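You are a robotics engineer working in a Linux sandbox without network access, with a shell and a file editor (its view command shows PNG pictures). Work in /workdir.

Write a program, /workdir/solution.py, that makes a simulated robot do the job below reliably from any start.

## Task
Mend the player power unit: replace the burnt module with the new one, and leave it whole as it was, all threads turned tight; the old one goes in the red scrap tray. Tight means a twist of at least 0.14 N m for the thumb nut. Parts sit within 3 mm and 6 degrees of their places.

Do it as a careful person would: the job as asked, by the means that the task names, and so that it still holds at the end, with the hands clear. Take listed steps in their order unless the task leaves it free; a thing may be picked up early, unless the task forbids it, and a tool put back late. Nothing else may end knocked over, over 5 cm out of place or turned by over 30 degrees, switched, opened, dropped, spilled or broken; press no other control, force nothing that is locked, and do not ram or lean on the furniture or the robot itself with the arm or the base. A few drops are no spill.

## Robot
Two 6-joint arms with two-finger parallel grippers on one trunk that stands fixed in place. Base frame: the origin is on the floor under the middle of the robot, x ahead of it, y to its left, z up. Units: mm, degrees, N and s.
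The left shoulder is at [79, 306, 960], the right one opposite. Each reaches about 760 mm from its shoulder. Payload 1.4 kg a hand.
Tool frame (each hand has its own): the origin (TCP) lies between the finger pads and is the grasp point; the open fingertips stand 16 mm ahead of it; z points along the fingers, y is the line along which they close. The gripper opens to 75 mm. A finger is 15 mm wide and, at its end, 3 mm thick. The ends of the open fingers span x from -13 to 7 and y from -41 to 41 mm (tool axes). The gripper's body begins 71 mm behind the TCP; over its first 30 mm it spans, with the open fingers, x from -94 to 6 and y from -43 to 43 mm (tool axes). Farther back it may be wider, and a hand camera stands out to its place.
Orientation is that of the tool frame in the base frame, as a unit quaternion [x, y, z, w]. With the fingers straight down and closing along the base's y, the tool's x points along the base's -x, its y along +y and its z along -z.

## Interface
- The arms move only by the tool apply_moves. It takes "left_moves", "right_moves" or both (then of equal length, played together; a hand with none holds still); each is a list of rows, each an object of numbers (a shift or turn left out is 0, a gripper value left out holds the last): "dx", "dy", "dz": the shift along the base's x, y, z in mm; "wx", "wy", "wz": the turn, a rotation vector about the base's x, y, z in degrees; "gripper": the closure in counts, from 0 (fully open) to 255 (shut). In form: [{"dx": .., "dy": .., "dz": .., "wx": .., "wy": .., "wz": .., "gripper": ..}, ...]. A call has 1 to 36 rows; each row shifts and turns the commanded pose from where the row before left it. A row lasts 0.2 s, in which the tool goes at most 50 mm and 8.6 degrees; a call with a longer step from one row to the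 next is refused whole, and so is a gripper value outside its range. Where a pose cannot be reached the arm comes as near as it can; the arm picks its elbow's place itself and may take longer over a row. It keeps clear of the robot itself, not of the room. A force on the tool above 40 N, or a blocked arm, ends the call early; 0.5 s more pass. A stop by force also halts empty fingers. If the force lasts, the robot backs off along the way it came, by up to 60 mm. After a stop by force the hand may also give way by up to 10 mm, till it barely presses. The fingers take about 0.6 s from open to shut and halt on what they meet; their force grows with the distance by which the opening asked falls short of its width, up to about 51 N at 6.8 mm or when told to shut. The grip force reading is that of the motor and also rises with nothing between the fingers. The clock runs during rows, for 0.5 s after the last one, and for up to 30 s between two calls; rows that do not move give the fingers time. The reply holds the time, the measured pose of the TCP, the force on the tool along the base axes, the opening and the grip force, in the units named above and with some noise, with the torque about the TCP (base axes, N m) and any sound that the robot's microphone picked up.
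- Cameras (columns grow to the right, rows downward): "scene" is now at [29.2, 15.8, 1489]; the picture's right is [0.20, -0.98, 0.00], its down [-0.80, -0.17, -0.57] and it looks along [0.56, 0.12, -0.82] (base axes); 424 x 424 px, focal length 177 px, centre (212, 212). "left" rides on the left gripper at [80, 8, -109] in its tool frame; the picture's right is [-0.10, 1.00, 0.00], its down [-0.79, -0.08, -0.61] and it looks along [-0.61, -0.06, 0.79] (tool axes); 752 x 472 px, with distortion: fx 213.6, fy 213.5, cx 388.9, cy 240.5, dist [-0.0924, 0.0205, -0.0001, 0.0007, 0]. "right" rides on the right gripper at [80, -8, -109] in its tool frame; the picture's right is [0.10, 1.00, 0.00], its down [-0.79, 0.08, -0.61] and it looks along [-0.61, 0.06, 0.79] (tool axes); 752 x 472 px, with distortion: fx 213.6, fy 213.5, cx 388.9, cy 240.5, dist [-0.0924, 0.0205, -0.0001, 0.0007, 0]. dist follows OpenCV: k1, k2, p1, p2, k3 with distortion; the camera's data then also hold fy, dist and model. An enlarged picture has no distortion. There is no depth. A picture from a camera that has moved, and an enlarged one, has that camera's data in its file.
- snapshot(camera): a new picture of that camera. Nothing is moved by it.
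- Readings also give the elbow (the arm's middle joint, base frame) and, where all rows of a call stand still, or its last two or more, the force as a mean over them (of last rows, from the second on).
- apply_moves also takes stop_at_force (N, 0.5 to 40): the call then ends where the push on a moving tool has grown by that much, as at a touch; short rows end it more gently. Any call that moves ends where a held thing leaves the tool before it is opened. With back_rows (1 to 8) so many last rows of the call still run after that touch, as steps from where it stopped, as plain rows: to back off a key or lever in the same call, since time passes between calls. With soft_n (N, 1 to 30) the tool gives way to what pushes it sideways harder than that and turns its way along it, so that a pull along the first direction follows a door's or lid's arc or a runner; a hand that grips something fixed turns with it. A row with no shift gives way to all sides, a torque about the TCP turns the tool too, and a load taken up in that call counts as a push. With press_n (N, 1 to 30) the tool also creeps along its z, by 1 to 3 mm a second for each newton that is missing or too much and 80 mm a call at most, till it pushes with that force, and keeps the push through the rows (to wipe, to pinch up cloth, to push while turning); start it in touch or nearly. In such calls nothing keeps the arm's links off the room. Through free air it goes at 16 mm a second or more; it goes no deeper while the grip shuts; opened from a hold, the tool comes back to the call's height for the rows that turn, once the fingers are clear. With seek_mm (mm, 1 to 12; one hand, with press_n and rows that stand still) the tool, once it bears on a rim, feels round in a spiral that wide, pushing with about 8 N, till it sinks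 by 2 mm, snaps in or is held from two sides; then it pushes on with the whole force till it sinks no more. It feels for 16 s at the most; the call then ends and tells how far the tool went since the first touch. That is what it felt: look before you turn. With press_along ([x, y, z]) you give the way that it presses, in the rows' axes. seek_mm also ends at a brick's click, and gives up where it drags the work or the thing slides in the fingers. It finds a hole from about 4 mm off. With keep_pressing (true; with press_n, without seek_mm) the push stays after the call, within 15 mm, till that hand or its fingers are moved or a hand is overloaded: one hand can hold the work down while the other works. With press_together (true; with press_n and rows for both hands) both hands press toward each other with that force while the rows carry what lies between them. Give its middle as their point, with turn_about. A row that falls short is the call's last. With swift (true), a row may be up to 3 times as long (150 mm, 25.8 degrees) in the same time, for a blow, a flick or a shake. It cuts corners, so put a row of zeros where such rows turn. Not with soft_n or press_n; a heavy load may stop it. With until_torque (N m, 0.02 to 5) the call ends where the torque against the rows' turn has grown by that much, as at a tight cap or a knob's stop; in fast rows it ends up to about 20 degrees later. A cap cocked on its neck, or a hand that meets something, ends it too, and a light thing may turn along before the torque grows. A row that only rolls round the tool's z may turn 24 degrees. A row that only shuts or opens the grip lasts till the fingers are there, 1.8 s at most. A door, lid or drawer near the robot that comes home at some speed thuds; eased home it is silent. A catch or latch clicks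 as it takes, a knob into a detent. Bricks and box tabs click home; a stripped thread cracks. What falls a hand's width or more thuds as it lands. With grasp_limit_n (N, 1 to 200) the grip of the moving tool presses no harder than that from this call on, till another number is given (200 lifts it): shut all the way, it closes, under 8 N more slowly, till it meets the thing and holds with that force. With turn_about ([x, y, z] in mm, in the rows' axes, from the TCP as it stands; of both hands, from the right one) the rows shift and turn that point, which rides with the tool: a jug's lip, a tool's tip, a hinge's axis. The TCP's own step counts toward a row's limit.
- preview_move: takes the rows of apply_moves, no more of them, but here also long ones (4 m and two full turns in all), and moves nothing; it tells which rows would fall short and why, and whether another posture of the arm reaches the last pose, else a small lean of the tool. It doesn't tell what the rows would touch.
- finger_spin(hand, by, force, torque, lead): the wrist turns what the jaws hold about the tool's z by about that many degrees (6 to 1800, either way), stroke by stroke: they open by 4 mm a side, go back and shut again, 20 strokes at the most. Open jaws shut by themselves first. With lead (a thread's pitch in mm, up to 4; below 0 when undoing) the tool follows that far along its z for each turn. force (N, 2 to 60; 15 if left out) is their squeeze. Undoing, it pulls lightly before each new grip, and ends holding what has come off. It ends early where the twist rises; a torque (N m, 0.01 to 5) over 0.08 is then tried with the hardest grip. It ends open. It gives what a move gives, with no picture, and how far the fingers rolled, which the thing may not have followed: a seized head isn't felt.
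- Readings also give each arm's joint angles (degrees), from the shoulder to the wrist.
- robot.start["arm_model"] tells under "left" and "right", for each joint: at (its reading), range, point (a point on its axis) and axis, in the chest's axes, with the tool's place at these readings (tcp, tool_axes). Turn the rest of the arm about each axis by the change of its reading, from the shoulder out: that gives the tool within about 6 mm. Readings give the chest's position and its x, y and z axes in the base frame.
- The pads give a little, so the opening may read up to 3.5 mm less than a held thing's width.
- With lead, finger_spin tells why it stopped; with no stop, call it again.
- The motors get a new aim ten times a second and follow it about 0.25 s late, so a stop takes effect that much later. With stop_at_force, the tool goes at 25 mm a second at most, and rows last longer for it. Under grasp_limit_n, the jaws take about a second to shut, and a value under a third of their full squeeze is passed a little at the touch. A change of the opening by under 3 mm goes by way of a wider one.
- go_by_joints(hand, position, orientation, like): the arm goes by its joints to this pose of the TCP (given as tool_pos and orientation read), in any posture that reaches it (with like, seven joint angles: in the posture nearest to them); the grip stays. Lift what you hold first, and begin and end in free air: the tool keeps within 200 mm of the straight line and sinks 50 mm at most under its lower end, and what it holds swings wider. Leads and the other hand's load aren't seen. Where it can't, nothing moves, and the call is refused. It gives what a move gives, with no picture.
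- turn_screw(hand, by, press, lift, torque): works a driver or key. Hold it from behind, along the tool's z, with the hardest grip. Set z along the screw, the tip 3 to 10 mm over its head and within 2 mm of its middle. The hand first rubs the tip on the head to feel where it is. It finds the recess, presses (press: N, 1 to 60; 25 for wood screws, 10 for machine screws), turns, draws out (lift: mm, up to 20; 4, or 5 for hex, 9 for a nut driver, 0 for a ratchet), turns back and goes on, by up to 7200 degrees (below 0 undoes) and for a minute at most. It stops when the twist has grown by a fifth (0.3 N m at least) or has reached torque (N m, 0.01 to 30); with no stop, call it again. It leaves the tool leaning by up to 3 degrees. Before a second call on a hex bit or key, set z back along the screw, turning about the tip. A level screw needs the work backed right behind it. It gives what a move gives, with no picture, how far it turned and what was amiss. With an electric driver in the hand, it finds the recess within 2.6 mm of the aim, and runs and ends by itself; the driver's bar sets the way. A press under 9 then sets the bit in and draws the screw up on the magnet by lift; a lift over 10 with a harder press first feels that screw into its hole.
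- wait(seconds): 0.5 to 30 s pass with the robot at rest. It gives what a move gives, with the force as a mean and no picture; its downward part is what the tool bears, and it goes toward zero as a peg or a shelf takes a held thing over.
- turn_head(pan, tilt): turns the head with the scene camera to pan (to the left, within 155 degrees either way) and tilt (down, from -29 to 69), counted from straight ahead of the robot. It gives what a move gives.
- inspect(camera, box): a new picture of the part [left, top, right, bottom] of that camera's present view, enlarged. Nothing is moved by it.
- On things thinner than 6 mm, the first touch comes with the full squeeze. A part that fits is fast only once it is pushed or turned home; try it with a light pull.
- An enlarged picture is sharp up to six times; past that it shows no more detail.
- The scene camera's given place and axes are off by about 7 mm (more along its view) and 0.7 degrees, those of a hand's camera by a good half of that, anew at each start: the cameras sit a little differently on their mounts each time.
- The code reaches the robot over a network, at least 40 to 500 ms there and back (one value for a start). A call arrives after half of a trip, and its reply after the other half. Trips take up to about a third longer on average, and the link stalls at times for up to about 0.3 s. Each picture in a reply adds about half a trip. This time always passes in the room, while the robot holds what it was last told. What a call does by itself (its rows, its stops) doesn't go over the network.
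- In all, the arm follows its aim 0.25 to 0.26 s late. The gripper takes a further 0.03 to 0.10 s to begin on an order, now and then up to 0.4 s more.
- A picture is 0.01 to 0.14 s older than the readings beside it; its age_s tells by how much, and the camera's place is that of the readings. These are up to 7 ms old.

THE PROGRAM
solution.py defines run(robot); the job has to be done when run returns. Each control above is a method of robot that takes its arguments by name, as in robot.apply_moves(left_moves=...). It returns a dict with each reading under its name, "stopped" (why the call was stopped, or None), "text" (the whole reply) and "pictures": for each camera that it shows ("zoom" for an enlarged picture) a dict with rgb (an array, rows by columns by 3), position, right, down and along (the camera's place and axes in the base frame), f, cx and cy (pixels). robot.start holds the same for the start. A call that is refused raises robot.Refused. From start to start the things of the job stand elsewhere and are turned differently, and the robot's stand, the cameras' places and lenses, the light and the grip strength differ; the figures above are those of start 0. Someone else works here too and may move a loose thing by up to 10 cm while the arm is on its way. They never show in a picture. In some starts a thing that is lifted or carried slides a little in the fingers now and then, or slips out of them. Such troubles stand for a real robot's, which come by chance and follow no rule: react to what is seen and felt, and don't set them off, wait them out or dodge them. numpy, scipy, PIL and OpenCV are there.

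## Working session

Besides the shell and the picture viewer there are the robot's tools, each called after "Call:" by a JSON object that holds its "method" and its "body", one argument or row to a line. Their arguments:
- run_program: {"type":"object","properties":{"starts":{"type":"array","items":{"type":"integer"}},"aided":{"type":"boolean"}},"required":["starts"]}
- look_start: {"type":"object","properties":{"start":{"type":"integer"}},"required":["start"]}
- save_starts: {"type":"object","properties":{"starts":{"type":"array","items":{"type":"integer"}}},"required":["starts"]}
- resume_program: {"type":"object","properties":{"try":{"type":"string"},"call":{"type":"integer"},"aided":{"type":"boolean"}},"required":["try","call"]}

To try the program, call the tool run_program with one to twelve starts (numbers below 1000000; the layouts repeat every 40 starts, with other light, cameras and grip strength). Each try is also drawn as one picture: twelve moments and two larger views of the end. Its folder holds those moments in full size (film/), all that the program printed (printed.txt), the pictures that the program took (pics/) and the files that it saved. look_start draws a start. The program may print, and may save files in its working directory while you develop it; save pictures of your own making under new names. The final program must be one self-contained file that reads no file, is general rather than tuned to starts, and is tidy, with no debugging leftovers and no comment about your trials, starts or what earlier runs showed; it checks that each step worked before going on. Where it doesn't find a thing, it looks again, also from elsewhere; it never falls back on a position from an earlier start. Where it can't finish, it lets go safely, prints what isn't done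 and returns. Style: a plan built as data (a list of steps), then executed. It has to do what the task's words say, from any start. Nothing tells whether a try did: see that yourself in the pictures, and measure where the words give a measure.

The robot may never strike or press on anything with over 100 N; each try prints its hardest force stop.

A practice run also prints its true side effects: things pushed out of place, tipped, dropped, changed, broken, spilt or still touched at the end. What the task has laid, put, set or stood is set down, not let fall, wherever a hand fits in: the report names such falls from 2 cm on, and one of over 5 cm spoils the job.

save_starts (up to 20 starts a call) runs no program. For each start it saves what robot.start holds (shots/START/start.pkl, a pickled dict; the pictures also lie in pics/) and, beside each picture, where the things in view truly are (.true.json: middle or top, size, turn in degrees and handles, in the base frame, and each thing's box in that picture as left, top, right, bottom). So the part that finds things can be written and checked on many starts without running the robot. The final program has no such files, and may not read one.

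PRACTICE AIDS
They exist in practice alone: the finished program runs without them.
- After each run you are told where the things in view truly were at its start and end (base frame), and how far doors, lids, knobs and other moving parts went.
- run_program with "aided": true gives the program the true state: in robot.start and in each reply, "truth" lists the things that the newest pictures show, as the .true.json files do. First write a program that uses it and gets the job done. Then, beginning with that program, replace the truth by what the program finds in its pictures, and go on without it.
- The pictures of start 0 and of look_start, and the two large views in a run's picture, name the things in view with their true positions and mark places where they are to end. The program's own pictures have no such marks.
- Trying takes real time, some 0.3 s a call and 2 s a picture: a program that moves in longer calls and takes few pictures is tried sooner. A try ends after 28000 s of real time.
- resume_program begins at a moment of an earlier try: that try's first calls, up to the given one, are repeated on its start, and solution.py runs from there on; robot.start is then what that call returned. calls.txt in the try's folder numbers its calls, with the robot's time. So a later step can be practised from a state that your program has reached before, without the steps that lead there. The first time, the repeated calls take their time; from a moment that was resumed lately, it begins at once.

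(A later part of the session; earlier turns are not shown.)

```bash
cd /workdir && cat src/70_planner.py
```

```text
# ---------------------------------------------------------------- choosing ways, grips and places

class Obstacles:
    """Convex solids with their poses, and balls (x, y, z, radius)."""

    def __init__(self, solids, balls=((0, 0, -1e3, 0),)):
        most = max(len(solid.planes) for solid, _ in solids)
        self.planes = np.stack([np.resize(solid.planes @ inv(T), (most, 4)) for solid, T in solids])
        self.balls = np.array(balls, float)

    def clearance(self, body):
        to_solids = (self.planes[..., :3] @ body[:, :3].T + self.planes[..., 3:]).max(1).min(0)
        to_balls = (distance.cdist(self.balls[:, :3], body[:, :3]) - self.balls[:, 3:]).min(0)
        return (np.minimum(to_solids, to_balls) - body[:, 3]).min()


def outline_at(thing, T):
    return np.c_[apply(T, thing.outline), np.zeros(len(thing.outline))]


def lean_of(T):
    """How far the fingers lean ahead, about the line along which they close."""
    return np.degrees(np.arctan2(-T[2, 0], -T[2, 2]))


def hand_yaw(T):
    return np.degrees(np.arctan2(-T[0, 1], T[1, 1]))


def holding_pose(arm, unit):
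    """Closed fingertips on the transformer, the hand low and on its side, out of the other's way."""
    point = apply(unit, TRANSFORMER)
    return downward(*point, arm.heading(point), 62) @ flat(0, 0, -16, -90)


def stances(thing, T):
    """The poses that are the same as T to a round thing and have its x axis level."""
    if not thing.round:
        return [T]
    turns = range(0, 180, 30) if abs(T[2, 2]) > 0.95 else [np.degrees(np.arctan2(-T[2, 0], T[2, 1]))]
    return [T @ flat(0, 0, 0, turn) for turn in turns]


def pinch_point(thing, T):
    """Where to take a thing that lies in any way: near the top of its middle part, but a nut by its widest."""
    if thing.round:
        point = apply(T, NUT_DISC)
        return point + UP * max(0, NUT_DISC[2] + lowest(thing, T) - point[2])
    above = apply(T, thing.middle) + 100 * UP
    share = min(solid.crossing(apply(inv(T), above), thing.middle[None], 0)[0] for solid in thing.shape.solids)
    return above - UP * (100 * share + thing.grip.depth)


def setting_cost(grip):
    """How awkward it is to set a thing down from this grip, and how far from upright it then lies."""
    costs = [np.inf]
    for face in FACES:
        tool = pose(R=face) @ grip
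        strain = max(lean_of(tool) - 40, -25 - lean_of(tool), 0)
        if strain <= 25 and abs(tool[2, 1]) < 0.5:
            costs.append(3 * strain + 1.45 * tilt_of(face))
    return min(costs)


def square_grips(thing, T):
    """Grips square to the thing's sides: their cost, the thing's stance, the tool's pose and the axis that they span."""
    point = pinch_point(thing, T)
    for stance, axis, side in product(stances(thing, T), (1, 0), (1, -1)):
        across = side * stance[:3, axis]
        if abs(across[2]) < 0.6 and thing.size[axis] < 66:
            back = np.cross(UP, across) / norm(np.cross(UP, across))
            for lean in range(-30, 46, 5):
                tool = pose(point, np.c_[back, across, np.cross(back, across)] @ rot(y=-lean)) @ PINCH
                cost = abs(lean - 12) + 4 * (axis == 0) + setting_cost(inv(stance) @ tool)
                if cost < np.inf:
                    yield cost, stance, tool, axis


def both_ways(*values):
    return [0] + [value * side for value in values for side in (1, -1)]


DETOURS = ((0, 0), (50, 0), (0, 60), (50, 60), (0, 120), (100, 120))    # toward the base, and to the left
Grasp = namedtuple("Grasp", "arm grip width held")      # grip: tool in the thing's frame; held: thing in the tool's


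class Planner:
    ROOM = 22.0                         # kept round the hand on its way
    SPARE = 14.0                        # by which the fingers open wider than a thing
    HOVER = 32.0

    def __init__(self, bench):
        self.bench, self.world = bench, bench.world

    def obstacles(self, arm, *without):
        other = next(other for other in self.bench.arms.values() if other is not arm)
        solids = self.bench.solids(self.bench.held_by(arm), *without) + [(self.bench.top, self.world.bench())]
        return Obstacles(solids + self.bench.clutter(), other.body(other.tool(), other.opening()))

    def route(self, arm, goal, opening):
        """Poses on the lowest way to the goal that leaves room, or else on the one that leaves most."""
        start, held, obstacles = arm.tool(), self.bench.held_by(arm), self.obstacles(arm)

        def room(T):
            body = arm.body(T, opening)
            return obstacles.clearance(np.r_[body, outline_at(held, T @ held.place)] if held else body)
        ends = [(T[:3, 3], room(T)) for T in (start, goal)]

        def lack(A, B):
            """By how much the room on a leg falls short; near the ends less is asked."""
            poses = arm.sweep(A, B, step=14, turn=9)
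            if min(map(arm.margin, poses)) < min(0, arm.margin(start)) - 2:
                return np.inf
            rooms = np.array([room(T) for T in poses])
            wanted = [min(self.ROOM, *(gap + 0.2 * norm(T[:3, 3] - at) - 3 for at, gap in ends)) for T in poses]
            return max(0, max(wanted - rooms)) if rooms.min() > min(0, ends[0][1], ends[1][1]) - 3 else np.inf

        def gates(T, rise):
            level = min(max(start[2, 3], goal[2, 3]), T[2, 3] + 100) + rise
            poses = [arm.raised(shifted(T, dy=aside), level, inward) for inward, aside in DETOURS]
            return sorted(((lack(T, gate), gate) for gate in poses), key=lambda option: option[0])[:4]

        def ways():
            for rise in (0, 20, 45, 80, 130):
                for (first, A), (last, B) in product(gates(start, rise), gates(goal, rise)):
                    if max(first, last) < best[0]:
                        yield max(first, lack(A, B), last), [start, A, B, goal]
        best = np.inf, None
        for way in ways():
            best = min(best, way, key=lambda option: option[0])
            if best[0] < 1:
                break
        if best[1] is None:
            raise Setback(f"no clear way for the {arm.name} arm")
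        legs = [(A, B) for A, B in zip(best[1], best[1][1:]) if max(apart(A, B)) > 0.5]
        return [T for A, B in legs for T in arm.sweep(A, B) + [B]][:-1] or [goal]

    def fits(self, arm, T, opening, obstacles, room=1.5):
        """Whether the hand can stand at this pose and come to it from above; unless it is tight, with a view of its tips."""
        sight = np.linspace(self.world.mounts[arm.name][:3, 3], inv(PINCH)[:3, 3], 10)[:-1 if room > 0 else 1]
        return arm.margin(T) > 3 and all(
            obstacles.clearance(np.r_[arm.body(shifted(T, dz=dz), opening), np.c_[apply(T, sight), np.zeros(len(sight))]]) > room
            for dz in (0, 12, self.HOVER))

    def viewpoint(self, arm, point, radius, side=0):
        """A pose from which the hand's camera, turned about by side, sees most of the disc round a point, or None."""
        obstacles, heading, held = self.obstacles(arm), arm.heading(point), self.bench.held_by(arm)
        disc = point + np.r_[np.c_[circle(0, 0, radius, 10), np.zeros(10)], [(0, 0, 0)] * 3]
        standing = [(solid, inv(T)) for solid, T in self.bench.solids(held)]
        riding = [(solid, np.eye(4)) for solid in finger_solids(round(arm.opening()) if held else 50)]
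        riding += [(solid, held.place) for solid in held.solids] if held else []

        def hidden(T):
            camera = T @ self.world.mounts[arm.name]
            seen = apply(inv(camera), disc)
            shown = (np.abs(seen[:, :2]) < seen[:, 2:] * (1.3, 0.9)).all(1)
            for solid, back in standing + [(solid, inv(T @ place)) for solid, place in riding]:
                shown &= solid.crossing(apply(back, camera[:3, 3]), apply(back, disc), 0) > 1
            return 1 - shown.mean()
        options = [(back + 2 * lean + abs(turn - side) + height, back, lean, turn, height) for back, lean, turn, height
                   in product(range(0, 200, 25), range(0, 41, 10), both_ways(30, 60), (90, 130, 180))]
        best = 620, None
        for cost, back, lean, turn, height in sorted(options):
            T = downward(*(point + rot(z=heading) @ (-back, 0, height)), heading + turn, lean)
            if cost < best[0] and self.fits(arm, T, 50, obstacles, 1.5 * self.ROOM):
                best = min(best, (cost + 600 * hidden(T), T), key=lambda option: option[0])
        return best[1]

    def usual_grasp(self, arm, thing, T, obstacles, room=1.5):
        """The grip with which the thing is fitted, if the hand can take it so at this pose."""
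        if tilt_of(T) > 10:
            return None
        as_before, *others = (thing.grip_pose(turn) for turn in thing.turns)
        others.sort(key=lambda grip: abs(wrap(hand_yaw(T @ grip) - arm.heading(T[:3, 3]))))
        for grip in (as_before, *others):
            if self.fits(arm, T @ grip, thing.grip.width + self.SPARE, obstacles, room):
                return Grasp(arm, grip, thing.grip.width, inv(grip))
        return None

    def grasps(self, thing):
        """Grips from which the thing can be set down upright, or else nearer to that, the plainest first."""
        T, options = self.bench.pose(thing), []
        point = pinch_point(thing, T)
        for plain, stance, true, axis in square_grips(thing, T):
            ahead = np.cross(true[:3, 1], UP)
            for skew, tilt, lift in product(both_ways(10, 20, 28), both_ways(6, 12), (0, 2, 4)):
                cost = plain + (1.2 * abs(skew) + 1.6 * abs(tilt)) * (thing.size[axis] / thing.size[1]) ** 2 + 6 * lift
                options.append((cost, stance, true, rot(z=skew) @ rot(*(tilt * ahead)), lift, thing.size[axis]))
        obstacles = {arm: self.obstacles(arm, thing) for arm in self.bench.arms.values()}
        options.sort(key=lambda option: option[0])
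        for room, (_, stance, true, R, lift, width) in product((1.5, -1), options):
            tool = shifted(turned(true, R, point), dz=lift)
            for arm in obstacles:
                if self.fits(arm, tool, min(width + self.SPARE, 75), obstacles[arm], room):
                    yield Grasp(arm, inv(T) @ tool, width, inv(shifted(true, dz=lift)) @ stance)

    def free_cells(self, near):
        """Points of the strip along the bench's edge, the nearest first."""
        right = -150 if self.bench.leaflet is None else self.bench.leaflet[1, 3] + 60
        cells = np.mgrid[self.bench.edge + 30:self.bench.edge + FREE_DEPTH:18, right:640:18].reshape(2, -1).T
        return cells[np.argsort(np.linalg.norm(cells - near, axis=1))]

    def spots(self, arm, thing, rest, cells, room, most_turn=100, tray=None):
        """Ways to set the held thing down, as its pose at rest and the tool's; from a small slant it rights itself."""
        held, width = thing.place, thing.width
        obstacles, others = self.obstacles(arm, thing), Obstacles(self.bench.solids(thing))
        z, edge = (self.world.bench() if tray is None else tray @ flat(0, 0, TRAY_FLOOR))[2, 3], self.bench.edge
        plain = pose(R=rest) @ inv(held)
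        tips = [tip for tip in both_ways(10, 20) if -33 < lean_of(plain) + tip < 50 and abs(plain[2, 1]) < 0.35]
        cells = [(x, y) for x, y in cells if others.clearance(np.array([(x, y, z + 8, 0)])) > 6]
        for tip, (x, y) in product(tips, cells):
            for turn in both_ways(*range(20, most_turn + 1, 20)):
                R = rot(z=arm.heading((x, y)) + turn - hand_yaw(plain))
                tool = lying_at(thing, x, y, z, R @ rot(*(-tip * plain[:3, 1])) @ rest) @ inv(held)
                if arm.margin(tool) < 4:
                    continue
                T = lying_at(thing, x, y, z, R @ rest)
                outline = outline_at(thing, shifted(T, dz=0 if tray is None else room + 3))
                on_strip = edge + 18 < outline[:, 0].min() and outline[:, 0].max() < edge + FREE_DEPTH + 10
                if ((on_strip or tray is not None) and others.clearance(outline) >= room
                        and self.fits(arm, tool, width + self.SPARE, obstacles)):
                    yield T, tool

    def parking(self, arm, thing, taker, near):
        """The tool's pose that stands the thing where the taker's usual grip can get it, or None."""
        obstacles = Obstacles(self.bench.solids(thing) + [(self.bench.top, self.world.bench())])
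        cells = [cell for cell in self.free_cells(near) if norm(cell - taker.linkage.base[:2]) < 540]
        return next((tool for room in (24, 12) for T, tool in self.spots(arm, thing, np.eye(3), cells, room)
                     if all(self.usual_grasp(taker, thing, T @ flat(dx, 0, 0, yaw), obstacles, 2.5)
                            for dx, yaw in ((0, 0), (5, 8), (-5, -8)))), None)

    def halfway(self, arm, thing, taker):
        """The tool's pose that lays the thing near the taker: upright, or else so that the next grip can right it."""
        cells = self.free_cells(taker.linkage.base[:2] + (380, 0))
        obstacles = Obstacles(self.bench.solids(thing) + self.bench.clutter() + [(self.bench.top, self.world.bench())])

        def can_be_righted(T):
            grips = [(tool, thing.size[axis]) for cost, _, tool, axis in square_grips(thing, T) if cost < 1.45 * tilt_of(T)]
            return any(self.fits(one, tool, width + self.SPARE, obstacles, 5) and one.margin(tool) > 8
                       for tool, width in grips for one in self.bench.arms.values())
        for choosy, rest, (room, turn) in product((True, False), FACES, ((55, 0), (55, 100), (35, 100), (16, 100))):
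            for T, tool in islice(self.spots(arm, thing, rest, cells, room, turn), 150):
                if tilt_of(T) < 10 or not choosy or can_be_righted(T):
                    return tool
        return None

    def tray_spot(self, arm, thing):
        """The tool's pose that lays the held thing on the tray's floor, or None."""
        tray = self.bench.pose(self.bench.things["tray"])
        cells = apply(tray, sorted(product(both_ways(8, 16), both_ways(8, 16), [0]), key=norm))[:, :2]
        return next((tool for rest in FACES for _, tool in self.spots(arm, thing, rest, cells, 6, tray=tray)), None)

    def slide(self, goal):
        """Poses through which the closed unit can be slid to the goal without touching anything, or None."""
        start, cover, arm = self.world.unit(), self.bench.things["cover"], self.bench.arms["left"]
        parts = self.bench.unit_parts()
        others, obstacles = Obstacles(self.bench.solids(*parts)), self.obstacles(arm, *parts)

        def room(T):
            return others.clearance(outline_at(cover, T))
        wanted = min(14, room(start) - 2, max(room(goal) - 2, 0))
        for via in (blend(start, goal, 0.5), pose(goal[:3, 3], start[:3, :3]), pose(start[:3, 3], goal[:3, :3]),
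                    shifted(start, dy=50), shifted(goal, dy=50), shifted(blend(start, goal, 0.5), dy=90)):
            way = [blend(A, B, share) for A, B in ((start, via), (via, goal)) for share in np.linspace(0, 1, 9)]
            if all(room(T) > wanted and apply(T, cover.corners)[:, 0].min() > self.bench.edge - 25
                   and self.fits(arm, T @ cover.seat.place @ self.knob_grip(start, goal), 44, obstacles) for T in way):
                return [via, goal]
        return None

    def way_home(self, home):
        """A way for the unit to where it stood, or as near to it as there is room."""
        offsets = sorted(product(both_ways(12, 24), repeat=2), key=norm)
        way = next(filter(None, (self.slide(shifted(home, *offset)) for offset in offsets)), None)
        if way is None:
            raise Setback("there is no clear way back for the power unit")
        return way

    def knob_grip(self, *units):
        """The grip on the cover's knob with the least lean that reaches the unit at all these poses."""
        cover, arm = self.bench.things["cover"], self.bench.arms["left"]
        grips = [cover.grip_pose(lean=lean) for lean in (15, 20, 25, 30, 35)]
        return next((grip for grip in grips if all(arm.margin(T @ cover.seat.place @ grip) > 6 for T in units)), grips[-1])

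    def working_place(self):
        """A way for the unit to a place where the left hand stands upright over both nuts and the right can hold it."""
        unit, (left, right), things = self.world.unit(), self.bench.arms.values(), self.bench.things
        others = Obstacles(self.bench.solids(*self.bench.unit_parts()))
        x = np.clip(min(unit[0, 3], 440), self.bench.edge + 65, None)
        options = sorted(product(both_ways(15, 30), both_ways(15, 30, 45, 60, 80, 100), both_ways(10, 20)),
                         key=lambda change: norm(change * np.array([1.5, 1, 2])))
        for room, (dx, dy, turn) in product((30, 14, 4), options):
            T = flat(x + dx, 225 + dy, unit[2, 3], turn - 95)
            nuts = [apply(T, (stud, 0, 70)) for stud in STUDS]
            if (self.bench.edge + 55 < T[0, 3] < self.bench.edge + FREE_DEPTH - 50
                    and all(left.margin(downward(*nut, left.heading(nut) + yaw)) > 3 for nut in nuts for yaw in (-100, 0, 100))
                    and right.margin(holding_pose(right, T)) > 3 and others.clearance(outline_at(things["cover"], T)) > room
                    and others.clearance(right.body(holding_pose(right, T), 0)) > 6):
                way = self.slide(T)
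                if way:
                    return way
        raise Setback("there is no room to work on the power unit")
```

```bash
cd /workdir && cat src/80_hands.py src/30_things.py src/40_world.py
```

```text
# ---------------------------------------------------------------- handling things

REST = {"left": downward(240, 430, 985, 35, 10), "right": downward(200, -350, 985, -12, 10)}
SQUEEZE = 7.0                           # the fingers are told to shut this much tighter than a thing is wide
GIVE = 4.5                              # on a thing, they do not read more than this under its width
ASIDE = {"cover": (20, 330), "clamp": (90, 160), "heat sink": (90, 210)}    # where parts wait, from the unit


class Hands:
    """Looking for things, taking them and setting them down."""

    def __init__(self, robot):
        self.link = Link(robot)
        self.bench = Workbench(self.link)
        self.planner, self.world, self.things = Planner(self.bench), self.bench.world, self.bench.things
        self.left, self.right = self.bench.arms.values()
        self.holding = False            # the right hand holds the unit down
        self.misses = []                # the tool's poses in grips that failed

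    def travel(self, arm, goal, opening=None):
        if arm is self.right and self.holding:
            self.holding = False
            arm.push(0)
            arm.shift(dz=50)
        way = self.planner.route(arm, goal, arm.opening() if opening is None else opening)
        arm.follow(way, opening=opening, swift=True)

    def stand_back(self, arm):
        if apart(arm.tool(), REST[arm.name])[0] > 30:
            self.travel(arm, REST[arm.name])

    def overview(self):
        """The head camera's pictures, with both arms out of its way."""
        for arm in (self.right, self.left):
            self.stand_back(arm)
        return self.bench.scene_views()

    def other(self, arm):
        return self.right if arm is self.left else self.left

    def go_over(self, point, radius, arm=None, side=0):
        """Bring this hand's camera, or else the nearer one that can see it, over a point; gives that arm or None."""
        arms = sorted(self.bench.arms.values(), key=lambda one: (one is not arm, norm(point - one.linkage.base)))
        for viewer in arms:
            self.stand_back(self.other(viewer))
            goal = self.planner.viewpoint(viewer, point, radius, side)
            if goal is not None:
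                if np.greater(apart(viewer.tool(), goal), (45, 20)).any():
                    self.travel(viewer, goal, None if self.bench.held_by(viewer) else 50)
                return viewer
        return None

    def scan(self, thing, arm):
        """Pictures that may show the thing: where it last was, all of the bench, then the bench bit by bit."""
        def from_above(x, y, radius):
            point = apply(self.world.bench(), (x, y, 20))
            viewer = self.go_over(point, radius, arm, thing.sides[0])
            return [viewer.look(apply(pose(point), np.c_[circle(0, 0, 150), np.zeros(20)]))] if viewer else []
        last = self.world.unit()[:3, 3] if thing.last_known is None else thing.last_known
        if thing.last_known is not None:
            yield from from_above(*last[:2], 50)
        yield from self.overview()[:2]
        arm = None
        for x, y in sorted(product(self.bench.edge + np.array([90, 210]), range(-200, 700, 150)),
                           key=lambda cell: norm(cell - last[:2])):
            yield from from_above(x, y, 70)

    def confirm(self, thing, hint, arm):
        """Whether a close look bears a sighting out; the thing is then taken to lie there."""
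        bench, top = self.bench, np.r_[hint.middle[:2], apply(hint.pose, thing.corners)[:, 2].max()]
        viewer = self.go_over(top, thing.size.max() / 2, arm, thing.sides[0])
        for sighting in bench.pick_out(viewer.look(around(hint.pose, thing.corners, 30)), thing) if viewer else ():
            if sighting.worth > SURE:
                bench.believe(thing, sighting)
                if bench.see(viewer, thing):
                    return True
                thing.on = None
        return False

    def search(self, thing, arm=None):
        """Find a loose thing from close by. Faint sightings are followed up last; a failed search changes its side."""
        bench, hints = self.bench, []
        bench.forget(thing)

        def follow_up(least, most):
            for _ in range(most):
                best = max(hints, key=lambda hint: bench.promise(thing, hint), default=None)
                if best is None or bench.promise(thing, best) < least:
                    break
                if self.confirm(thing, best, arm):
                    return True
                hints[:] = [hint for hint in hints if norm(hint.middle - best.middle) > 25]
            return False

        def found_in(view):
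            hints.extend(bench.pick_out(view, thing))
            return follow_up(LIKELY, 2)
        if not (any(map(found_in, self.scan(thing, arm))) or follow_up(0, 5)):
            thing.sides.rotate()
            raise Setback(f"the {thing.name} is not to be found")
        if thing.seat and bench.on_seat(thing, thing.seat.entry):
            bench.put(thing, "unit")
            raise Setback(f"the {thing.name} lies on its seat")

    def lose(self, thing, why):
        self.bench.forget(thing)
        raise Setback(f"the {thing.name} {why}")

    def close_in(self, arm, thing, grip, width):
        """Bring the open fingers round a thing, looking on the way down."""
        bench = self.bench

        def aim(height):
            return shifted(bench.pose(thing) @ grip, dz=height)
        planned = aim(0)
        self.travel(arm, aim(Planner.HOVER), min(width + Planner.SPARE, 75))
        for height in (12, 0):
            if thing.on == "unit":
                bench.see_unit(arm)
                if height > 10 and thing.name in INNER_PARTS and not bench.see(arm, thing, least=0.4):
                    self.lose(thing, "does not show on its seat")
            elif not bench.see(arm, thing) and height > 10:
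                self.lose(thing, "does not show where it lay")
            if np.greater(apart(planned, aim(0)), (18, 14)).any():
                raise Setback(f"the {thing.name} is not where it was taken to be")
            arm.settle(aim(height), 2 if height > 10 else 1.2)

    def shut_on(self, arm, thing, width):
        if not width - GIVE < arm.grip(width - SQUEEZE) < width + 2.5:
            raise Setback(f"the fingers closed to {arm.opening():.1f} mm on the {thing.name}, which is {width:.0f} wide")

    def in_hand(self, arm, thing):
        """Whether the thing shows in the fingers; a setback if they have closed on nothing."""
        if arm.opening() < thing.width - GIVE:
            self.lose(thing, "has slipped out of the fingers")
        return self.bench.see(arm, thing) or self.bench.see(arm, thing, np.multiply(HELD, 3))

    def well_held(self, arm, thing):
        """Whether the thing shows in the fingers, in about the usual grip."""
        return self.in_hand(arm, thing) and any(
            np.less(apart(thing.grip_pose(turn) @ thing.place, np.eye(4)), (7, 17)).all() for turn in thing.turns)

    def pick(self, thing, grasp):
        arm, grip, width, held = grasp
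        self.close_in(arm, thing, grip, width)
        self.shut_on(arm, thing, width)
        start = arm.tool()
        held = pose((inv(start) @ self.bench.pose(thing) @ grip)[:3, 3] * (1, 0, 1)) @ held
        arm.shift(dz=16 + 3 * thing.weight)
        if arm.tool()[2, 3] < start[2, 3] + 4:
            arm.shift(dz=-14)
            self.lose(thing, "does not come up")
        thing.on, thing.place, thing.width = arm.name, held, width
        self.in_hand(arm, thing)

    def set_down(self, arm, thing, tool):
        """Lower the held thing till it is borne, if a spot was found for it, and let go."""
        if tool is None:
            raise Setback(f"there is no free spot for the {thing.name}")
        self.travel(arm, shifted(tool, dz=18))
        before = thing.place
        if self.in_hand(arm, thing):
            if np.greater(apart(before, thing.place), (6, 10)).any():
                raise Setback(f"the {thing.name} has moved in the fingers")
            arm.line(shifted(tool @ before @ inv(thing.place), dz=5))
        if not any(arm.sink(7) > 3 for _ in range(6)):
            raise Setback(f"nothing bears the {thing.name}")
        arm.push(0.5)
        self.let_go(arm, thing, "bench")
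        self.bench.put(thing, "bench", self.bench.rested(arm.eye(), thing, self.bench.pose(thing), 28))

    def let_go(self, arm, thing, on):
        self.bench.put(thing, on)
        arm.grip(min(thing.width + Planner.SPARE, 75))
        arm.shift(dz=Planner.HOVER + 4)

    def lay_down(self, arm, thing, tool):
        """Set the held thing down and look how it lies."""
        self.set_down(arm, thing, tool)
        if not self.bench.see(arm, thing):
            self.search(thing, arm)

    def hand_over(self, arm, thing, taker):
        """Lay the held thing where the taker gets a better grip on it."""
        offset = ASIDE.get(thing.name, (25, 150)) if arm is taker is self.left else (0, -170)
        tool = self.planner.parking(arm, thing, taker, self.world.unit()[:2, 3] + offset)
        self.lay_down(arm, thing, self.planner.halfway(arm, thing, taker) if tool is None else tool)

    def pick_up(self, thing, taker):
        """Take a thing from the bench: by the taker's usual grip if it can, else by any that brings it nearer to that."""
        if thing.on is None or thing.seen_by not in self.bench.arms:
            self.search(thing)
        T = self.bench.pose(thing)

        def makeshifts():
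            self.stand_back(taker)
            yield from self.planner.grasps(thing)

        def promising(grasp):
            return grasp and sum(np.less(apart(T @ grasp.grip, miss), (15, 20)).all() for miss in self.misses) < 2
        self.stand_back(self.other(taker))
        usual = self.planner.usual_grasp(taker, thing, T, self.planner.obstacles(taker, thing))
        grasp = next(filter(promising, chain([usual], makeshifts())), None)
        if grasp is None:
            self.misses.clear()
            thing.sides.rotate()
            self.lose(thing, "lies where neither hand can get at it")
        try:
            self.pick(thing, grasp)
        except Setback:
            self.misses.append(T @ grasp.grip)
            if thing.on == "bench":
                self.bench.forget(thing)
            raise

    def fetch(self, thing, taker):
        """Get a thing into the taker's usual grip, by way of the bench as often as it takes."""
        for _ in range(8):
            arm = self.bench.arms.get(thing.on)
            if arm is None:
                self.pick_up(thing, taker)
            elif arm is taker and self.well_held(arm, thing):
                return
            else:
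                self.hand_over(arm, thing, taker)
        raise Setback(f"the {thing.name} does not come into a good grip")

    def hold_unit(self):
        """The right hand's closed fingertips hold the open unit down by its transformer."""
        arm = self.right
        if self.holding:
            return

        def aim(height):
            return shifted(holding_pose(arm, self.world.unit()), dz=height)
        self.travel(arm, arm.raised(aim(0), aim(95)[2, 3], 40), 40)
        self.bench.see_fingers(arm)
        self.bench.see_unit(arm)
        self.travel(arm, aim(40), 1)
        self.bench.see_unit(arm)
        arm.settle(aim(8), 2)
        self.holding = True
        arm.sink(14)
        for force in (2, 5):
            arm.push(force)
            if np.greater(np.abs((inv(self.world.unit()) @ (arm.tool() - aim(2.5)))[:3, 3]), (10, 13, 4)).any():
                raise Setback("the right hand does not bear on the transformer")

    def withdraw(self, arm):
        """Ease off, let go of all that is not carried, and come up into free air."""
        thing = self.bench.held_by(arm)
        if thing and arm.opening() < thing.width - GIVE:
            self.bench.forget(thing)
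        if arm.lead.any():
            arm.push(0)
        if arm is self.right:
            self.holding = False
        if arm.reading("gripper_force") > 5 and arm.opening() > 3 and not self.bench.held_by(arm):
            arm.grip(min(arm.opening() + Planner.SPARE, 75))
        T = arm.tool()
        if T[2, 3] < self.world.bench()[2, 3] + 100:
            arm.line(arm.raised(T, T[2, 3] + 35))


# ---------------------------------------------------------------- the things of the job
# Each thing's frame lies under its middle, x along its length; the cover's is that of the unit.

BENCH_HEIGHT = 750.0
NUTS = ("left nut", "right nut")
INNER_PARTS = ("clamp", "heat sink", "burnt module", "new module")
STUDS = (-78.0, 78.0)
SOCKET = (-20.0, -6.0)
TRANSFORMER = (29.0, 8.0, 28.4)
TRAY_FLOOR = 4.0
NUT_DISC = (0.0, 0.0, 9.0)
FACES = (np.eye(3), rot(x=90), rot(x=-90), rot(x=180))  # upright, on either long side, upside down
PINCH = flat(0, 0, -11)                 # from the middle of the fingertips' pads to the TCP


def fingers_shape(opening):
    """The outline of both fingertips as the hand's camera sees it, in the tool's frame."""
    shape, facing = Shape(1.5), np.array([0.6, 0, -0.8])
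    outline = np.array([(-24.1, 0, -8), (-4.9, 0, 15.4), (6.3, 0, 16), (7, 2.5, 16), (6.6, 7.8, -10.8), (7.3, 11.8, -22)])
    for side in (1, -1):
        corners = (outline + (0, opening / 2, 0)) * (1, side, 1)
        for a, b, step in zip(corners, corners[1:], (1.5, 1.5, 0.5, 1.5, 1.5)):
            shape.edge(a, b, (0, side, -1), ANY, (facing, facing), step)
    return shape


@lru_cache
def finger_solids(opening):
    tip = [(-5, 0, 16), (7, 0, 16), (-5, 3, 16), (7, 3, 16)]
    knee = [(-27, 0, -11), (7, 0, -11), (-27, 8, -11), (7, 8, -11)]
    root = [(-85, 0, -71), (7, 0, -71), (-85, 30, -71), (7, 30, -71)]
    return [Solid((np.array(corners) + (0, opening / 2, 0)) * (1, side, 1))
            for side in (1, -1) for corners in (tip + knee, knee + root)]


@lru_cache
def hand_points(opening):
    """Points on the gripper and its camera, each with the room that it needs."""
    points = []
    for z in (16, 9, 2, -5, -12, -21, -30, -40, -50):
        front, thickness, room = (np.interp(-z, (-16, 11, 50), v) for v in ((-5, -27, -65), (3, 8, 22), (1, 2, 6)))
        points += [(x, side * (opening / 2 + y), z, room) for x in np.linspace(front, 7, 2 + int(-front / 11))
                   for y in (0, thickness) for side in (1, -1)]
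    points += [(x, y, z, 5) for x in (-94, -69, -44, -19, 6) for y in (-43, 0, 43) for z in (-71, -101)]
    points += [(x, y, z, 5) for x, z in ((97, -96), (110, -114), (63, -122), (30, -135)) for y in (-29, 0, 29)]
    return np.array(points + [(-44, 0, -125, 45)], float)


def cover_shape():
    shape = Shape(period=8, tolerance=0.6).patch(rectangle(-88, 88, -49, 49), 36, LIGHT)
    for side in (1, -1):
        for x in range(-60, 61, 8):
            shape.patch(rectangle(x - 1.5, x + 1.5, 30 * side - 11, 30 * side + 11), 36, -LIGHT, step=7)
        shape.patch(side * np.array([(-56, -9.2), (-34, -9.2), (-45, 9.5)]), 36, -LIGHT, step=1.5)
    return shape.prism(rectangle(-22, 22, -6, 6), 36, 54).prism(rectangle(-88, 88, -49, 49), 0, 35.9)


def nut_shape():
    shape = Shape(1.2).prism(circle(0, 0, 10.8), 4, 14, ORANGE, 0.4).patch(circle(0, 0, 3.1, 12), 14, ANY, 1.5)
    shape.prism(circle(0, 0, 6, 16), 0, 4, ORANGE)
    return shape.patch(circle(0, 0, 3.75, 16), 0, ANY, 1.5, -UP).patch(circle(0, 0, 5.8, 24), 0, ANY, 1.5, -UP)


def clamp_shape():
    shape = Shape(1.5).prism(stadium(26.4, 5.55), 8.5, 12, CREAM).prism(octagon(13.3, 5.55, 0.8), 11, 17.8, CREAM, 0.6)
    for side in (1, -1):
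        shape.prism(circle(26.3 * side, 0, 5.65, 12), 0, 8.5, CREAM)
    return shape


def sink_shape():
    shape = Shape(1.5, grain=2, period=4.41).prism(rectangle(-18.5, 18.5, -12.6, 12.6), 0, 5.8, ANY)
    for x in np.arange(-4, 5) * 4.41:
        fin = rectangle(x - 0.98, x + 0.98, -12.55, 12.55)
        shape.prism(fin, 5.8, 12.65).patch(fin, 12.7, LIGHT, step=3).bar(x, 0.98, 12.6, 7, 12.5)
    return shape


def module_shape(colour):
    shape = Shape(1.5).prism(octagon(16, 10, 0.8), 4, 14, colour, 0.6).patch(rectangle(-14.7, -9.7, -9.5, 9.5), 14, LIGHT)
    for x in np.arange(-5.5, 6) * 2.54:
        shape.bar(x, 0.4, 7.6, 0, 3)
    return shape


def tray_shape():
    shape = Shape(tolerance=1.2).prism(rectangle(-44, 44, -39, 39), 0, TRAY_FLOOR)
    shape.edges = Shape(3).prism(octagon(50, 45, 4.5), 0, 20, RED, 1.5).edges
    for side in (1, -1):
        shape.prism(side * rectangle(43, 49, -41, 41), 1, 19.4).prism(side * rectangle(-46, 46, 38, 44), 1, 19.4)
    return shape


def pad_shape():
    return Shape(tolerance=0.6).prism(rectangle(-28, 28, -22, 22), 0, 9, RED + LIGHT)


def leaflet_solid():
    """The leaflet on its stand and the space behind it, from the near left corner of its foot."""
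    return Solid([(x, y, z) for y in (-425, 5) for x, z in ((-8, 0), (320, 0), (185, 270), (320, 270))])


def case_shape():
    board = 10.1
    shape = Shape(tolerance=0.6).patch(rectangle(-67.8, 67.8, -36.7, 36.7), board, ORANGE)
    shape.patch(rectangle(-37.4, -30, -27.4, -19.1), board, -ORANGE, step=1.5)
    shape.patch(rectangle(22.3, 40, -4.1, 19.8), 28.4, GREEN)
    for *sides, top in ((19.4, 43.5, -8.2, 24.4, 28.35), (44.3, 63.2, -33.3, -28.3, 16.7), (-66.3, -55.4, -33.2, -21.2, 20)):
        shape.prism(rectangle(*sides), board, top)
    for x, y, top, radius in ((10.1, 29.3, 20.9, 4.15), (54.3, 24.2, 25.1, 5.1), (56.4, 10.1, 26, 5.6),
                              (54.3, -4, 22.2, 4.8), (24.15, -24.1, 21, 3.4)):
        shape.prism(circle(x, y, radius, 12), board, top - 0.6).patch(circle(x, y, 0.74 * radius, 10), top, LIGHT)
    for outline, top in ((rectangle(-66, -59, 3, 18), 21.6), (circle(-63, -8, 4.5, 8), 17.6), (rectangle(-58, 2, 23, 35), 21.6)):
        shape.prism(outline, board, top)
    for side in (1, -1):
        shape.prism(circle(78 * side, 0, 5, 6), 5, 50.5, ORANGE).prism(circle(78 * side, 0, 2.5, 8), 50.5, 61)
        shape.prism(circle(SOCKET[0] + 26 * side, SOCKET[1], 4.7, 8), board, 38)
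        shape.prism(rectangle(-88, 88, 45.4 * side - 0.9, 45.4 * side + 0.9), 3, 11.1)
        shape.edge((-88, 46.3 * side, 11.1), (88, 46.3 * side, 11.1), (0, -side, -1), ANY, ((0, side, 0), UP), 4)
        shape.edge((88 * side, -44, 3), (88 * side, 44, 3), (-side, 0, 0), ANY, step=4)
    return shape.prism(rectangle(-88, 88, -44, 44), 0, 2.9).prism(rectangle(-67, 67, -36, 36), 2.9, board - 0.3)


Paint = namedtuple("Paint", "red blue light")            # ranges of log(R / G), of log(B / G) and of the brightness
Grip = namedtuple("Grip", "depth yaw lean width")        # the pinch's depth under the top, and the hand's turn
Seat = namedtuple("Seat", "place rest inside entry lift snaps")
# Heights over the seat: it lies loose at rest, is surely in below inside, meets its mate at entry and is free at lift.


class Thing:
    """A loose thing: how it looks, how it is held, where it belongs and where it is believed to be."""

    def __init__(self, name, shape, size, paint, turns, grip=None, seat=None, weight=0.0, flip=None):
        self.name, self.shape, self.size = name, shape, np.array(size, float)
        self.paint, self.grip, self.seat, self.weight = paint, grip, seat, weight
        self.turns = turns                  # yaws that make no difference to it
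        self.flip = flip                    # a half turn that does, but leaves its outline as it is
        self.round = len(turns) > 2
        self.faces = FACES if grip and max(size) < 80 else FACES[:1]
        self.corners = np.array(list(product((-0.5, 0.5), (-0.5, 0.5), (0, 1)))) * size
        self.middle = self.corners.mean(0)
        self.solids = shape.solids if max(size) > 80 else [Solid(self.corners)]
        steps = [np.linspace(-0.5, 0.5, int(length // 20) + 2) for length in size[:2]]
        self.outline = np.array(list(product(*steps, (0, 1)))) * size
        self.on, self.place = ("unit", seat.place) if seat else (None, None)
        self.seen_by = None                 # the camera that gave its place
        self.last_known = None              # where it was when it was lost
        self.sides = deque((0, 60, -60))    # from which to look for it
        self.width = None                   # across the fingers that hold it

    def grip_pose(self, turn=0, lean=None):
        """The tool's pose in the thing's frame for the usual grip."""
        depth, yaw, usual_lean, _ = self.grip
        return downward(0, 0, self.size[2] - depth, yaw + turn, usual_lean if lean is None else lean) @ PINCH


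def make_things():
    half, round_about = (0, 180), range(0, 360, 30)
    module = (32, 20, 14)
    module_grip, module_seat = Grip(1.2, 0, 15, 20), Seat(flat(*SOCKET, 14.1), 1.5, 3, 4, 30, True)
    brass, steel = Paint((0, 0.27), (-1.2, -0.3), (30, 300)), Paint((-0.05, 0.05), (-0.07, 0.08), (115, 300))
    things = [Thing(name, nut_shape(), (21.6, 21.6, 14), brass, round_about, Grip(5, 0, 0, 21.5),
                    Seat(flat(x, 0, 52), 5, 6.4, 9, 17, False), flip=turned(np.eye(4), rot(x=180), NUT_DISC))
              for name, x in zip(NUTS, STUDS)]
    things += [
        Thing("case", case_shape(), (176, 93, 61), Paint((0.15, 0.45), (-1.5, -0.5), (90, 300)), (0,),
              seat=Seat(np.eye(4), 0, 0, 0, 0, False)),
        Thing("cover", cover_shape(), (176, 98, 54), steel, half,
              Grip(8, 90, 15, 44), Seat(flat(0, 0, 16), 0, 4, 10.5, 52, False), weight=2.2),
        Thing("clamp", clamp_shape(), (64, 11.2, 18), Paint((-0.03, 0.06), (-0.15, -0.03), (150, 300)), half,
              Grip(0.5, 0, 15, 11.1), Seat(flat(*SOCKET, 30), 2.5, 5, 8, 20, True)),
        Thing("heat sink", sink_shape(), (37, 25.2, 13), steel, half,
              Grip(3, 0, 15, 25), Seat(flat(*SOCKET, 25), 0, 1.7, 3, 22, False)),
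        Thing("burnt module", module_shape(ANY), module, Paint((0.11, 0.27), (-0.25, -0.04), (40, 170)), (0,),
              module_grip, module_seat),
        Thing("new module", module_shape(BLUE), module, Paint((-0.7, -0.17), (0.15, 0.6), (40, 300)), (0,),
              module_grip, module_seat, flip=flat(0, 0, 0, 180)),
        Thing("tray", tray_shape(), (100, 90, 20), Paint((0.45, 1.3), (-0.25, 0.05), (40, 300)), half),
        Thing("pad", pad_shape(), (56, 44, 9), Paint((0.12, 0.35), (-0.03, 0.1), (130, 300)), half)]
    things = {thing.name: thing for thing in things}
    things["new module"].on = None
    return things


# ---------------------------------------------------------------- what is known about the robot and the bench

class World:
    """A Kalman filter over the robot's errors, the bench's height and the unit's place."""

    JOINTS = {"left": slice(0, 6), "right": slice(6, 12)}
    MOUNT = {"left": slice(12, 18), "right": slice(18, 24), "scene": slice(24, 30)}
    UNIT, BENCH = slice(30, 33), 33

    def __init__(self, start):
        self.state = np.zeros(34)
        self.state[self.BENCH] = BENCH_HEIGHT
        self.spread = np.diag(np.r_[[2.0] * 12, ([3.5] * 3 + [0.4] * 3) * 2, 5, 5, 8, [0.6] * 3, 30, 30, 10, 8] ** 2)
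        self.links, self.mounts, self.last_joints = {}, {}, {}
        for hand in self.JOINTS:
            self.links[hand] = Linkage(start["arm_model"][hand], np.array(start["chest position"]))
            self.mounts[hand] = inv(read_pose(start, hand)) @ View(start["pictures"][hand], hand).given

    def bench(self, state=None):
        return flat(0, 0, (self.state if state is None else state)[self.BENCH])

    def unit(self, state=None):
        state = self.state if state is None else state
        x, y, yaw = state[self.UNIT]
        return flat(x, y, state[self.BENCH], yaw)

    def tool(self, hand, joints, state=None):
        return self.links[hand].forward(joints + (self.state if state is None else state)[self.JOINTS[hand]])

    def joints_in(self, view):
        return self.links[view.camera].inverse(view.given @ inv(self.mounts[view.camera]))

    def camera(self, view, state=None):
        state = self.state if state is None else state
        place = view.given
        if view.camera != "scene":
            place = self.tool(view.camera, self.joints_in(view), state) @ self.mounts[view.camera]
        return place @ untwist(state[self.MOUNT[view.camera]])

    def loosen(self, part, sigmas):
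        index = np.arange(len(self.state))[part]
        self.spread[index, index] += np.square(sigmas)

    def note_posture(self, view):
        """The joints' errors change a little with the posture."""
        if view.camera != "scene":
            joints = self.joints_in(view)
            change = np.abs(joints - self.last_joints.get(view.camera, joints))
            self.loosen(self.JOINTS[view.camera], 0.05 + 0.002 * change[3:].max() + 0.008 * change[:3].max())
            self.last_joints[view.camera] = joints

    def sensitivity(self, function, state):
        """Twist of a pose, in its own frame, per unit of each state."""
        back = inv(function(state))
        return np.stack([twist(back @ function(state + 0.01 * e)) / 0.01 for e in np.eye(len(state))], 1)

    def expect(self, view, parent, local, slack):
        """A thing's pose in the camera's frame and its covariance; slack is along the parent's axes."""
        def seen(state):
            return inv(self.camera(view, state)) @ parent(state) @ local
        turn = np.kron(np.eye(2), local[:3, :3].T)
        own = turn @ np.diag(np.square(slack) + 1e-4) @ turn.T
        slope = self.sensitivity(seen, self.state)
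        return seen, own, slope @ self.spread @ slope.T + own

    def search(self, view, shape, parent, local, slack, blockers=()):
        """blockers: solids with their poses in the room."""
        seen, _, spread = self.expect(view, parent, local, slack)
        back = inv(self.camera(view))
        return search_shape(view, shape, seen(self.state), spread, [(solid, back @ T) for solid, T in blockers])

    def learn(self, view, fit, parent, local, slack):
        """Take a fit in; gives the thing's pose in its parent's frame."""
        seen, own, _ = self.expect(view, parent, local, slack)
        noise = own + np.linalg.inv(fit.information + 1e-6 * np.eye(6)) + np.diag([0.1] * 3 + [0.05] * 3) ** 2
        state = self.state
        for _ in range(3):
            slope = self.sensitivity(seen, state)
            gain = self.spread @ slope.T @ np.linalg.inv(slope @ self.spread @ slope.T + noise)
            state = self.state + gain @ (twist(inv(seen(state)) @ fit.pose) + slope @ (state - self.state))
        self.state = state
        self.spread = self.spread - gain @ slope @ self.spread
        self.spread = (self.spread + self.spread.T) / 2
        return inv(parent(state)) @ self.camera(view) @ fit.pose


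def read_pose(readings, hand):
    return pose(readings[hand + "_tool_pos"], Rotation.from_quat(readings[hand + "_orientation"]).as_matrix())
```

```bash
cd /workdir && cat dev/harness.py dev/restore.py dev/ed.py stub.sh build.sh solution.py
```

```text
"""runs the plan with logging, state dumps per step and resume"""
from core import *
import core, traceback, sys
LOG=open('log.txt','a',buffering=1)
def log(*a): print(*a,file=LOG)
def plain(v):
    if isinstance(v,(list,tuple)): return all(plain(x) for x in v)
    if isinstance(v,(dict,set)): return all(plain(x) for x in (v.values() if isinstance(v,dict) else v))
    return v is None or isinstance(v,(np.ndarray,np.generic,float,int,str,bool))
def objects(job):
    o=dict(job=job,bench=job.bench,world=job.world,left=job.left,right=job.right); o.update(job.things); return o
STATIC={'size','paint','faces','grip','seat','turns','corners','middle','outline','name','mounts'}
def dump(job,f,**more): pickle.dump(dict(objs={n:{k:v for k,v in o.__dict__.items() if k not in STATIC and plain(v)} for n,o in objects(job).items()},**more),open(f,'wb'))
def both(*a): log('!!!!!',*a); print(*a)
core.print=both
class Dev:
    def __init__(s,robot,resume=None):
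        s.r=Spy(robot); first=robot.start; s.step=0; s.n=0
        if first['t']>0:
            d=load(resume); s.r.start=load(d['start']); s.startfile=d['start']
        else:
            s.startfile=os.getcwd()+'/start.pkl'; pickle.dump(first,open(s.startfile,'wb'))
        s.job=job=Job(s.r)
        if first['t']>0:
            job.link.readings=first; s.step=d['step']; s.r.calls=d['calls']
            for n,o in objects(job).items(): o.__dict__.update(d['objs'].get(n,{}))
        s.patch()
    def t(s): return '%5.1f #%d'%(s.job.link.readings['t'],s.r.calls)
    def patch(s):
        job=s.job; w=job.world; b=job.bench; search,learn,call=w.search,w.learn,job.link.call
        names={id(t.shape):t.name for t in job.things.values()}
        def search2(view,shape,parent,local,slack,blockers=()):
            t0=time.time(); f=search(view,shape,parent,local,slack,blockers); s.n+=1; nm=names.get(id(shape),'fingers')
            E=inv(w.camera(view))@parent(w.state)@local; d=twist(inv(E)@f.pose); tag='v%03d_%s'%(s.n,nm.replace(' ',''))
            log(s.t(),tag,view.camera[0],'sc %.2f n %d'%(f.score,f.count),'d',d[:3].round(1),d[3:].round(1),'%.1fs'%(time.time()-t0))
            back=inv(w.camera(view)); cv2.imwrite(tag+'.jpg',draw(view,[(shape,f.pose,[(x,back@T) for x,T in blockers])],sc=1))
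            pickle.dump(dict(png=cv2.imencode('.png',view.rgb)[1],f=view.focal,c=view.centre,given=view.given,camera=view.camera,C=w.camera(view),E=E,fit=tuple(f),U=w.unit(),blockers=[(x,back@T) for x,T in blockers],truth=s.r.truth),open(tag+'.pkl','wb'))
            return f
        w.search=search2
        po=b.pick_out
        def po2(view,thing,rise=None):
            t0=time.time(); S=po(view,thing,rise); T=S[0].pose if S else None; s.n+=1; tag='v%03d_find_%s'%(s.n,thing.name.replace(' ',''))
            log(s.t(),tag,view.camera[0],['%.2f %s y%.0f t%.0f'%(x.worth,x.middle.round(0),yaw_of(x.pose),tilt_of(x.pose)) for x in S],'%.1fs'%(time.time()-t0))
            cv2.imwrite(tag+'.jpg',draw(view,[] if T is None else [(thing.shape,inv(w.camera(view))@T)],sc=1))
            pickle.dump(dict(png=cv2.imencode('.png',view.rgb)[1],f=view.focal,c=view.centre,given=view.given,camera=view.camera,C=w.camera(view),U=w.unit(),truth=s.r.truth,known={n:(t.on,t.place) for n,t in b.things.items()}),open(tag+'.pkl','wb'))
            return S
        b.pick_out=po2
        def call2(name,**k):
            r=call(name,**k)
            if name in('apply_moves','finger_spin','wait'):
                arm=job.right if 'right_moves' in k or k.get('hand')=='right' else job.left; h=arm.name; T=inv(w.unit())@arm.tool()
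                fr=sys._getframe(1); st=[]
                while fr and len(st)<9:
                    if fr.f_code.co_name not in('call','follow','line','<genexpr>','call2') and 'src' in fr.f_code.co_filename: st.append(fr.f_code.co_name)
                    fr=fr.f_back
                extra=[l for l in r['text'].split('\n') if not l.startswith(('t:','left_','right_','chest','head pan','left joints','right joints','stops so','stopped in'))]
                log(s.t(),h[0],'<'.join(st[:2]),'U',(T@inv(PINCH))[:3,3].round(1),'F',r[h+'_contact_force'],*(['Mz',r[h+'_ft_torque'][2]] if 'tighten' in st else []),'op',r[h+'_opening'],('lead %.1f'%(arm.linkage.forward(arm.joints()+arm.lead)-arm.linkage.forward(arm.joints()))[2,3] if arm.lead.any() else ''),(r['stopped'] or ''),extra or '')
            return r
        job.link.call=call2
        osf=b.off_seat
        def os2(thing):
            v=osf(thing); fr=sys._getframe(1); fr.f_code.co_name!='turn_nut' and log('      off',thing.name,fr.f_code.co_name,v.round(2),'tilt %.1f'%tilt_of(b.pose(thing)),s.true(thing)); return v
        b.off_seat=os2
    TRUE={'clamp':'heat sink clamp','case':'power unit case'}
    def true(s,thing):
        tr={t['name']:t for t in s.r.truth or []}; c=tr.get('power unit case')
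        if not c: return ''
        U=inv(flat(*c['centre'][:2],750,c['yaw'])); key=s.TRUE.get(thing.name,thing.name); key='nut' if 'nut' in key else key
        return [(apply(U,t['centre']).round(0).tolist(),t.get('tilt'),*([wrap(t['yaw']-c['yaw'])] if key=='nut' else [])) for n,t in tr.items() if n==key or (key in n and key!='heat sink')]
    def save(s,tag=None):
        dump(s.job,'state%s.pkl'%(s.step if tag is None else tag),step=s.step,calls=s.r.calls,start=s.startfile)
    def go(s,upto=99,tries=1):
        job=s.job
        while s.step<min(upto,len(PLAN)):
            step=PLAN[s.step]; s.save(); log('=====',s.step,step,s.t(),time.strftime('%H:%M:%S'),'cpu %.0f'%time.process_time()); t0=time.time()
            try:
                if tries>1: ok=carry_out(job,step)
                else: getattr(job,step[0])(*step[1:]); ok=True
            except Exception as e:
                ok=False; log(traceback.format_exc()); print('step',s.step,step,s.t(),repr(e)[:200])
            if not ok: s.save('_fail'); return False
            s.step+=1
        s.save(); log('===== end',s.step,s.t()); print('reached step',s.step,s.t()); return True
def start_no(): return int(os.getcwd().split('start')[-1])
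def dropper(d,plan,seed=0):
    """opens the fingers during a carry, as a slip would; plan: {(step index): number of drops}"""
    job=d.job; call=job.link.call; rng=np.random.default_rng(seed); plan=dict(plan)
    def call3(name,**k):
        h='left' if 'left_moves' in k else 'right'; arm=job.bench.arms[h]; th=job.bench.held_by(arm)
        if name=='apply_moves' and k.get('swift') and th and plan.get(d.step,0)>0 and len(k[h+'_moves'])>3 and arm.opening()>th.width-GIVE:
            plan[d.step]-=1; rows=[dict(r) for r in k[h+'_moves']]; i=int(rng.integers(0,len(rows)-1)); rows=rows[:i+3]
            rows[i]['gripper']=counts(min(75,th.width+8)); call(name,**{h+'_moves':rows},swift=True)
            r=dict(call(name,**{h+'_moves':[{'gripper':counts(th.width-SQUEEZE)},{},{},{},{},{}]})); r['stopped']='DROP TEST row %d of %d'%(i,len(k[h+'_moves']))
            d.r.snapshot(camera='scene'); log('   DROPPED',th.name,d.true(th)); return r
        return call(name,**k)
    job.link.call=call3
import sys; sys.path.insert(0,'/workdir/dev')
from plan40 import *
def restore(run,tag):
    d=load(f'/workdir/runs/{run}/state{tag}.pkl'); job=Job(Fake(load(f'/workdir/runs/{run}/start.pkl')))
    o=dict(job=job,bench=job.bench,world=job.world,left=job.left,right=job.right); o.update(job.things)
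    for n,x in o.items(): x.__dict__.update(d['objs'].get(n,{}))
    for a in (job.left,job.right): place(a,REST[a.name])
    return job
def tell_grasp(job,th,g):
    T=job.bench.pose(th); tool=T@g.grip; a=g.arm
    return '%s w%d lean %.0f yaw %.0f side %.0f skew %.0f pinch z %.1f margin %.0f'%(a.name,g.width,lean_of(tool),wrap(hand_yaw(tool)-a.heading(tool[:3,3])),np.degrees(np.arcsin(tool[2,1])),norm(rotvec(g.grip@g.held))if 0 else apart(g.grip,inv(g.held))[1],(tool@inv(PINCH))[2,3]-job.world.bench()[2,3],a.margin(tool))
def sub(p,a,b,n=1):
    p='/workdir/src/'+p; s=open(p).read(); assert s.count(a)>=1,(p,a); assert n!=1 or s.count(a)==1,(p,a,s.count(a)); open(p,'w').write(s.replace(a,b))
def between(p,a,b,new):
    p='/workdir/src/'+p; s=open(p).read(); i=s.index(a); j=s.index(b,i+1) if b else len(s); open(p,'w').write(s[:i]+new+s[j:])
#!/bin/sh
# dev stub; $1 = state pkl to resume from
cd /workdir; R=None; [ -n "$1" ] && R="'/workdir/$1'"
cat > solution.py <<F
import sys; sys.path.insert(0,'/workdir/dev')
from harness import *
def run(robot): Dev(robot,$R).go(upto=${2:-99},tries=2)
F
#!/bin/sh
# final program from the sources
cd /workdir; cat src/[0-9]*.py > solution.py; python3 -c "import ast;ast.parse(open('solution.py').read())" && wc solution.py
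import sys; sys.path.insert(0,'/workdir/dev')
from harness import *
DROPS={7:{2:1,4:1,6:1,9:1,12:1},11:{3:1,5:1,7:1,8:1,10:1,11:1,13:1}}
def run(robot):
    d=Dev(robot); dropper(d,DROPS.get(start_no(),{}),start_no()); d.go(tries=2)
```

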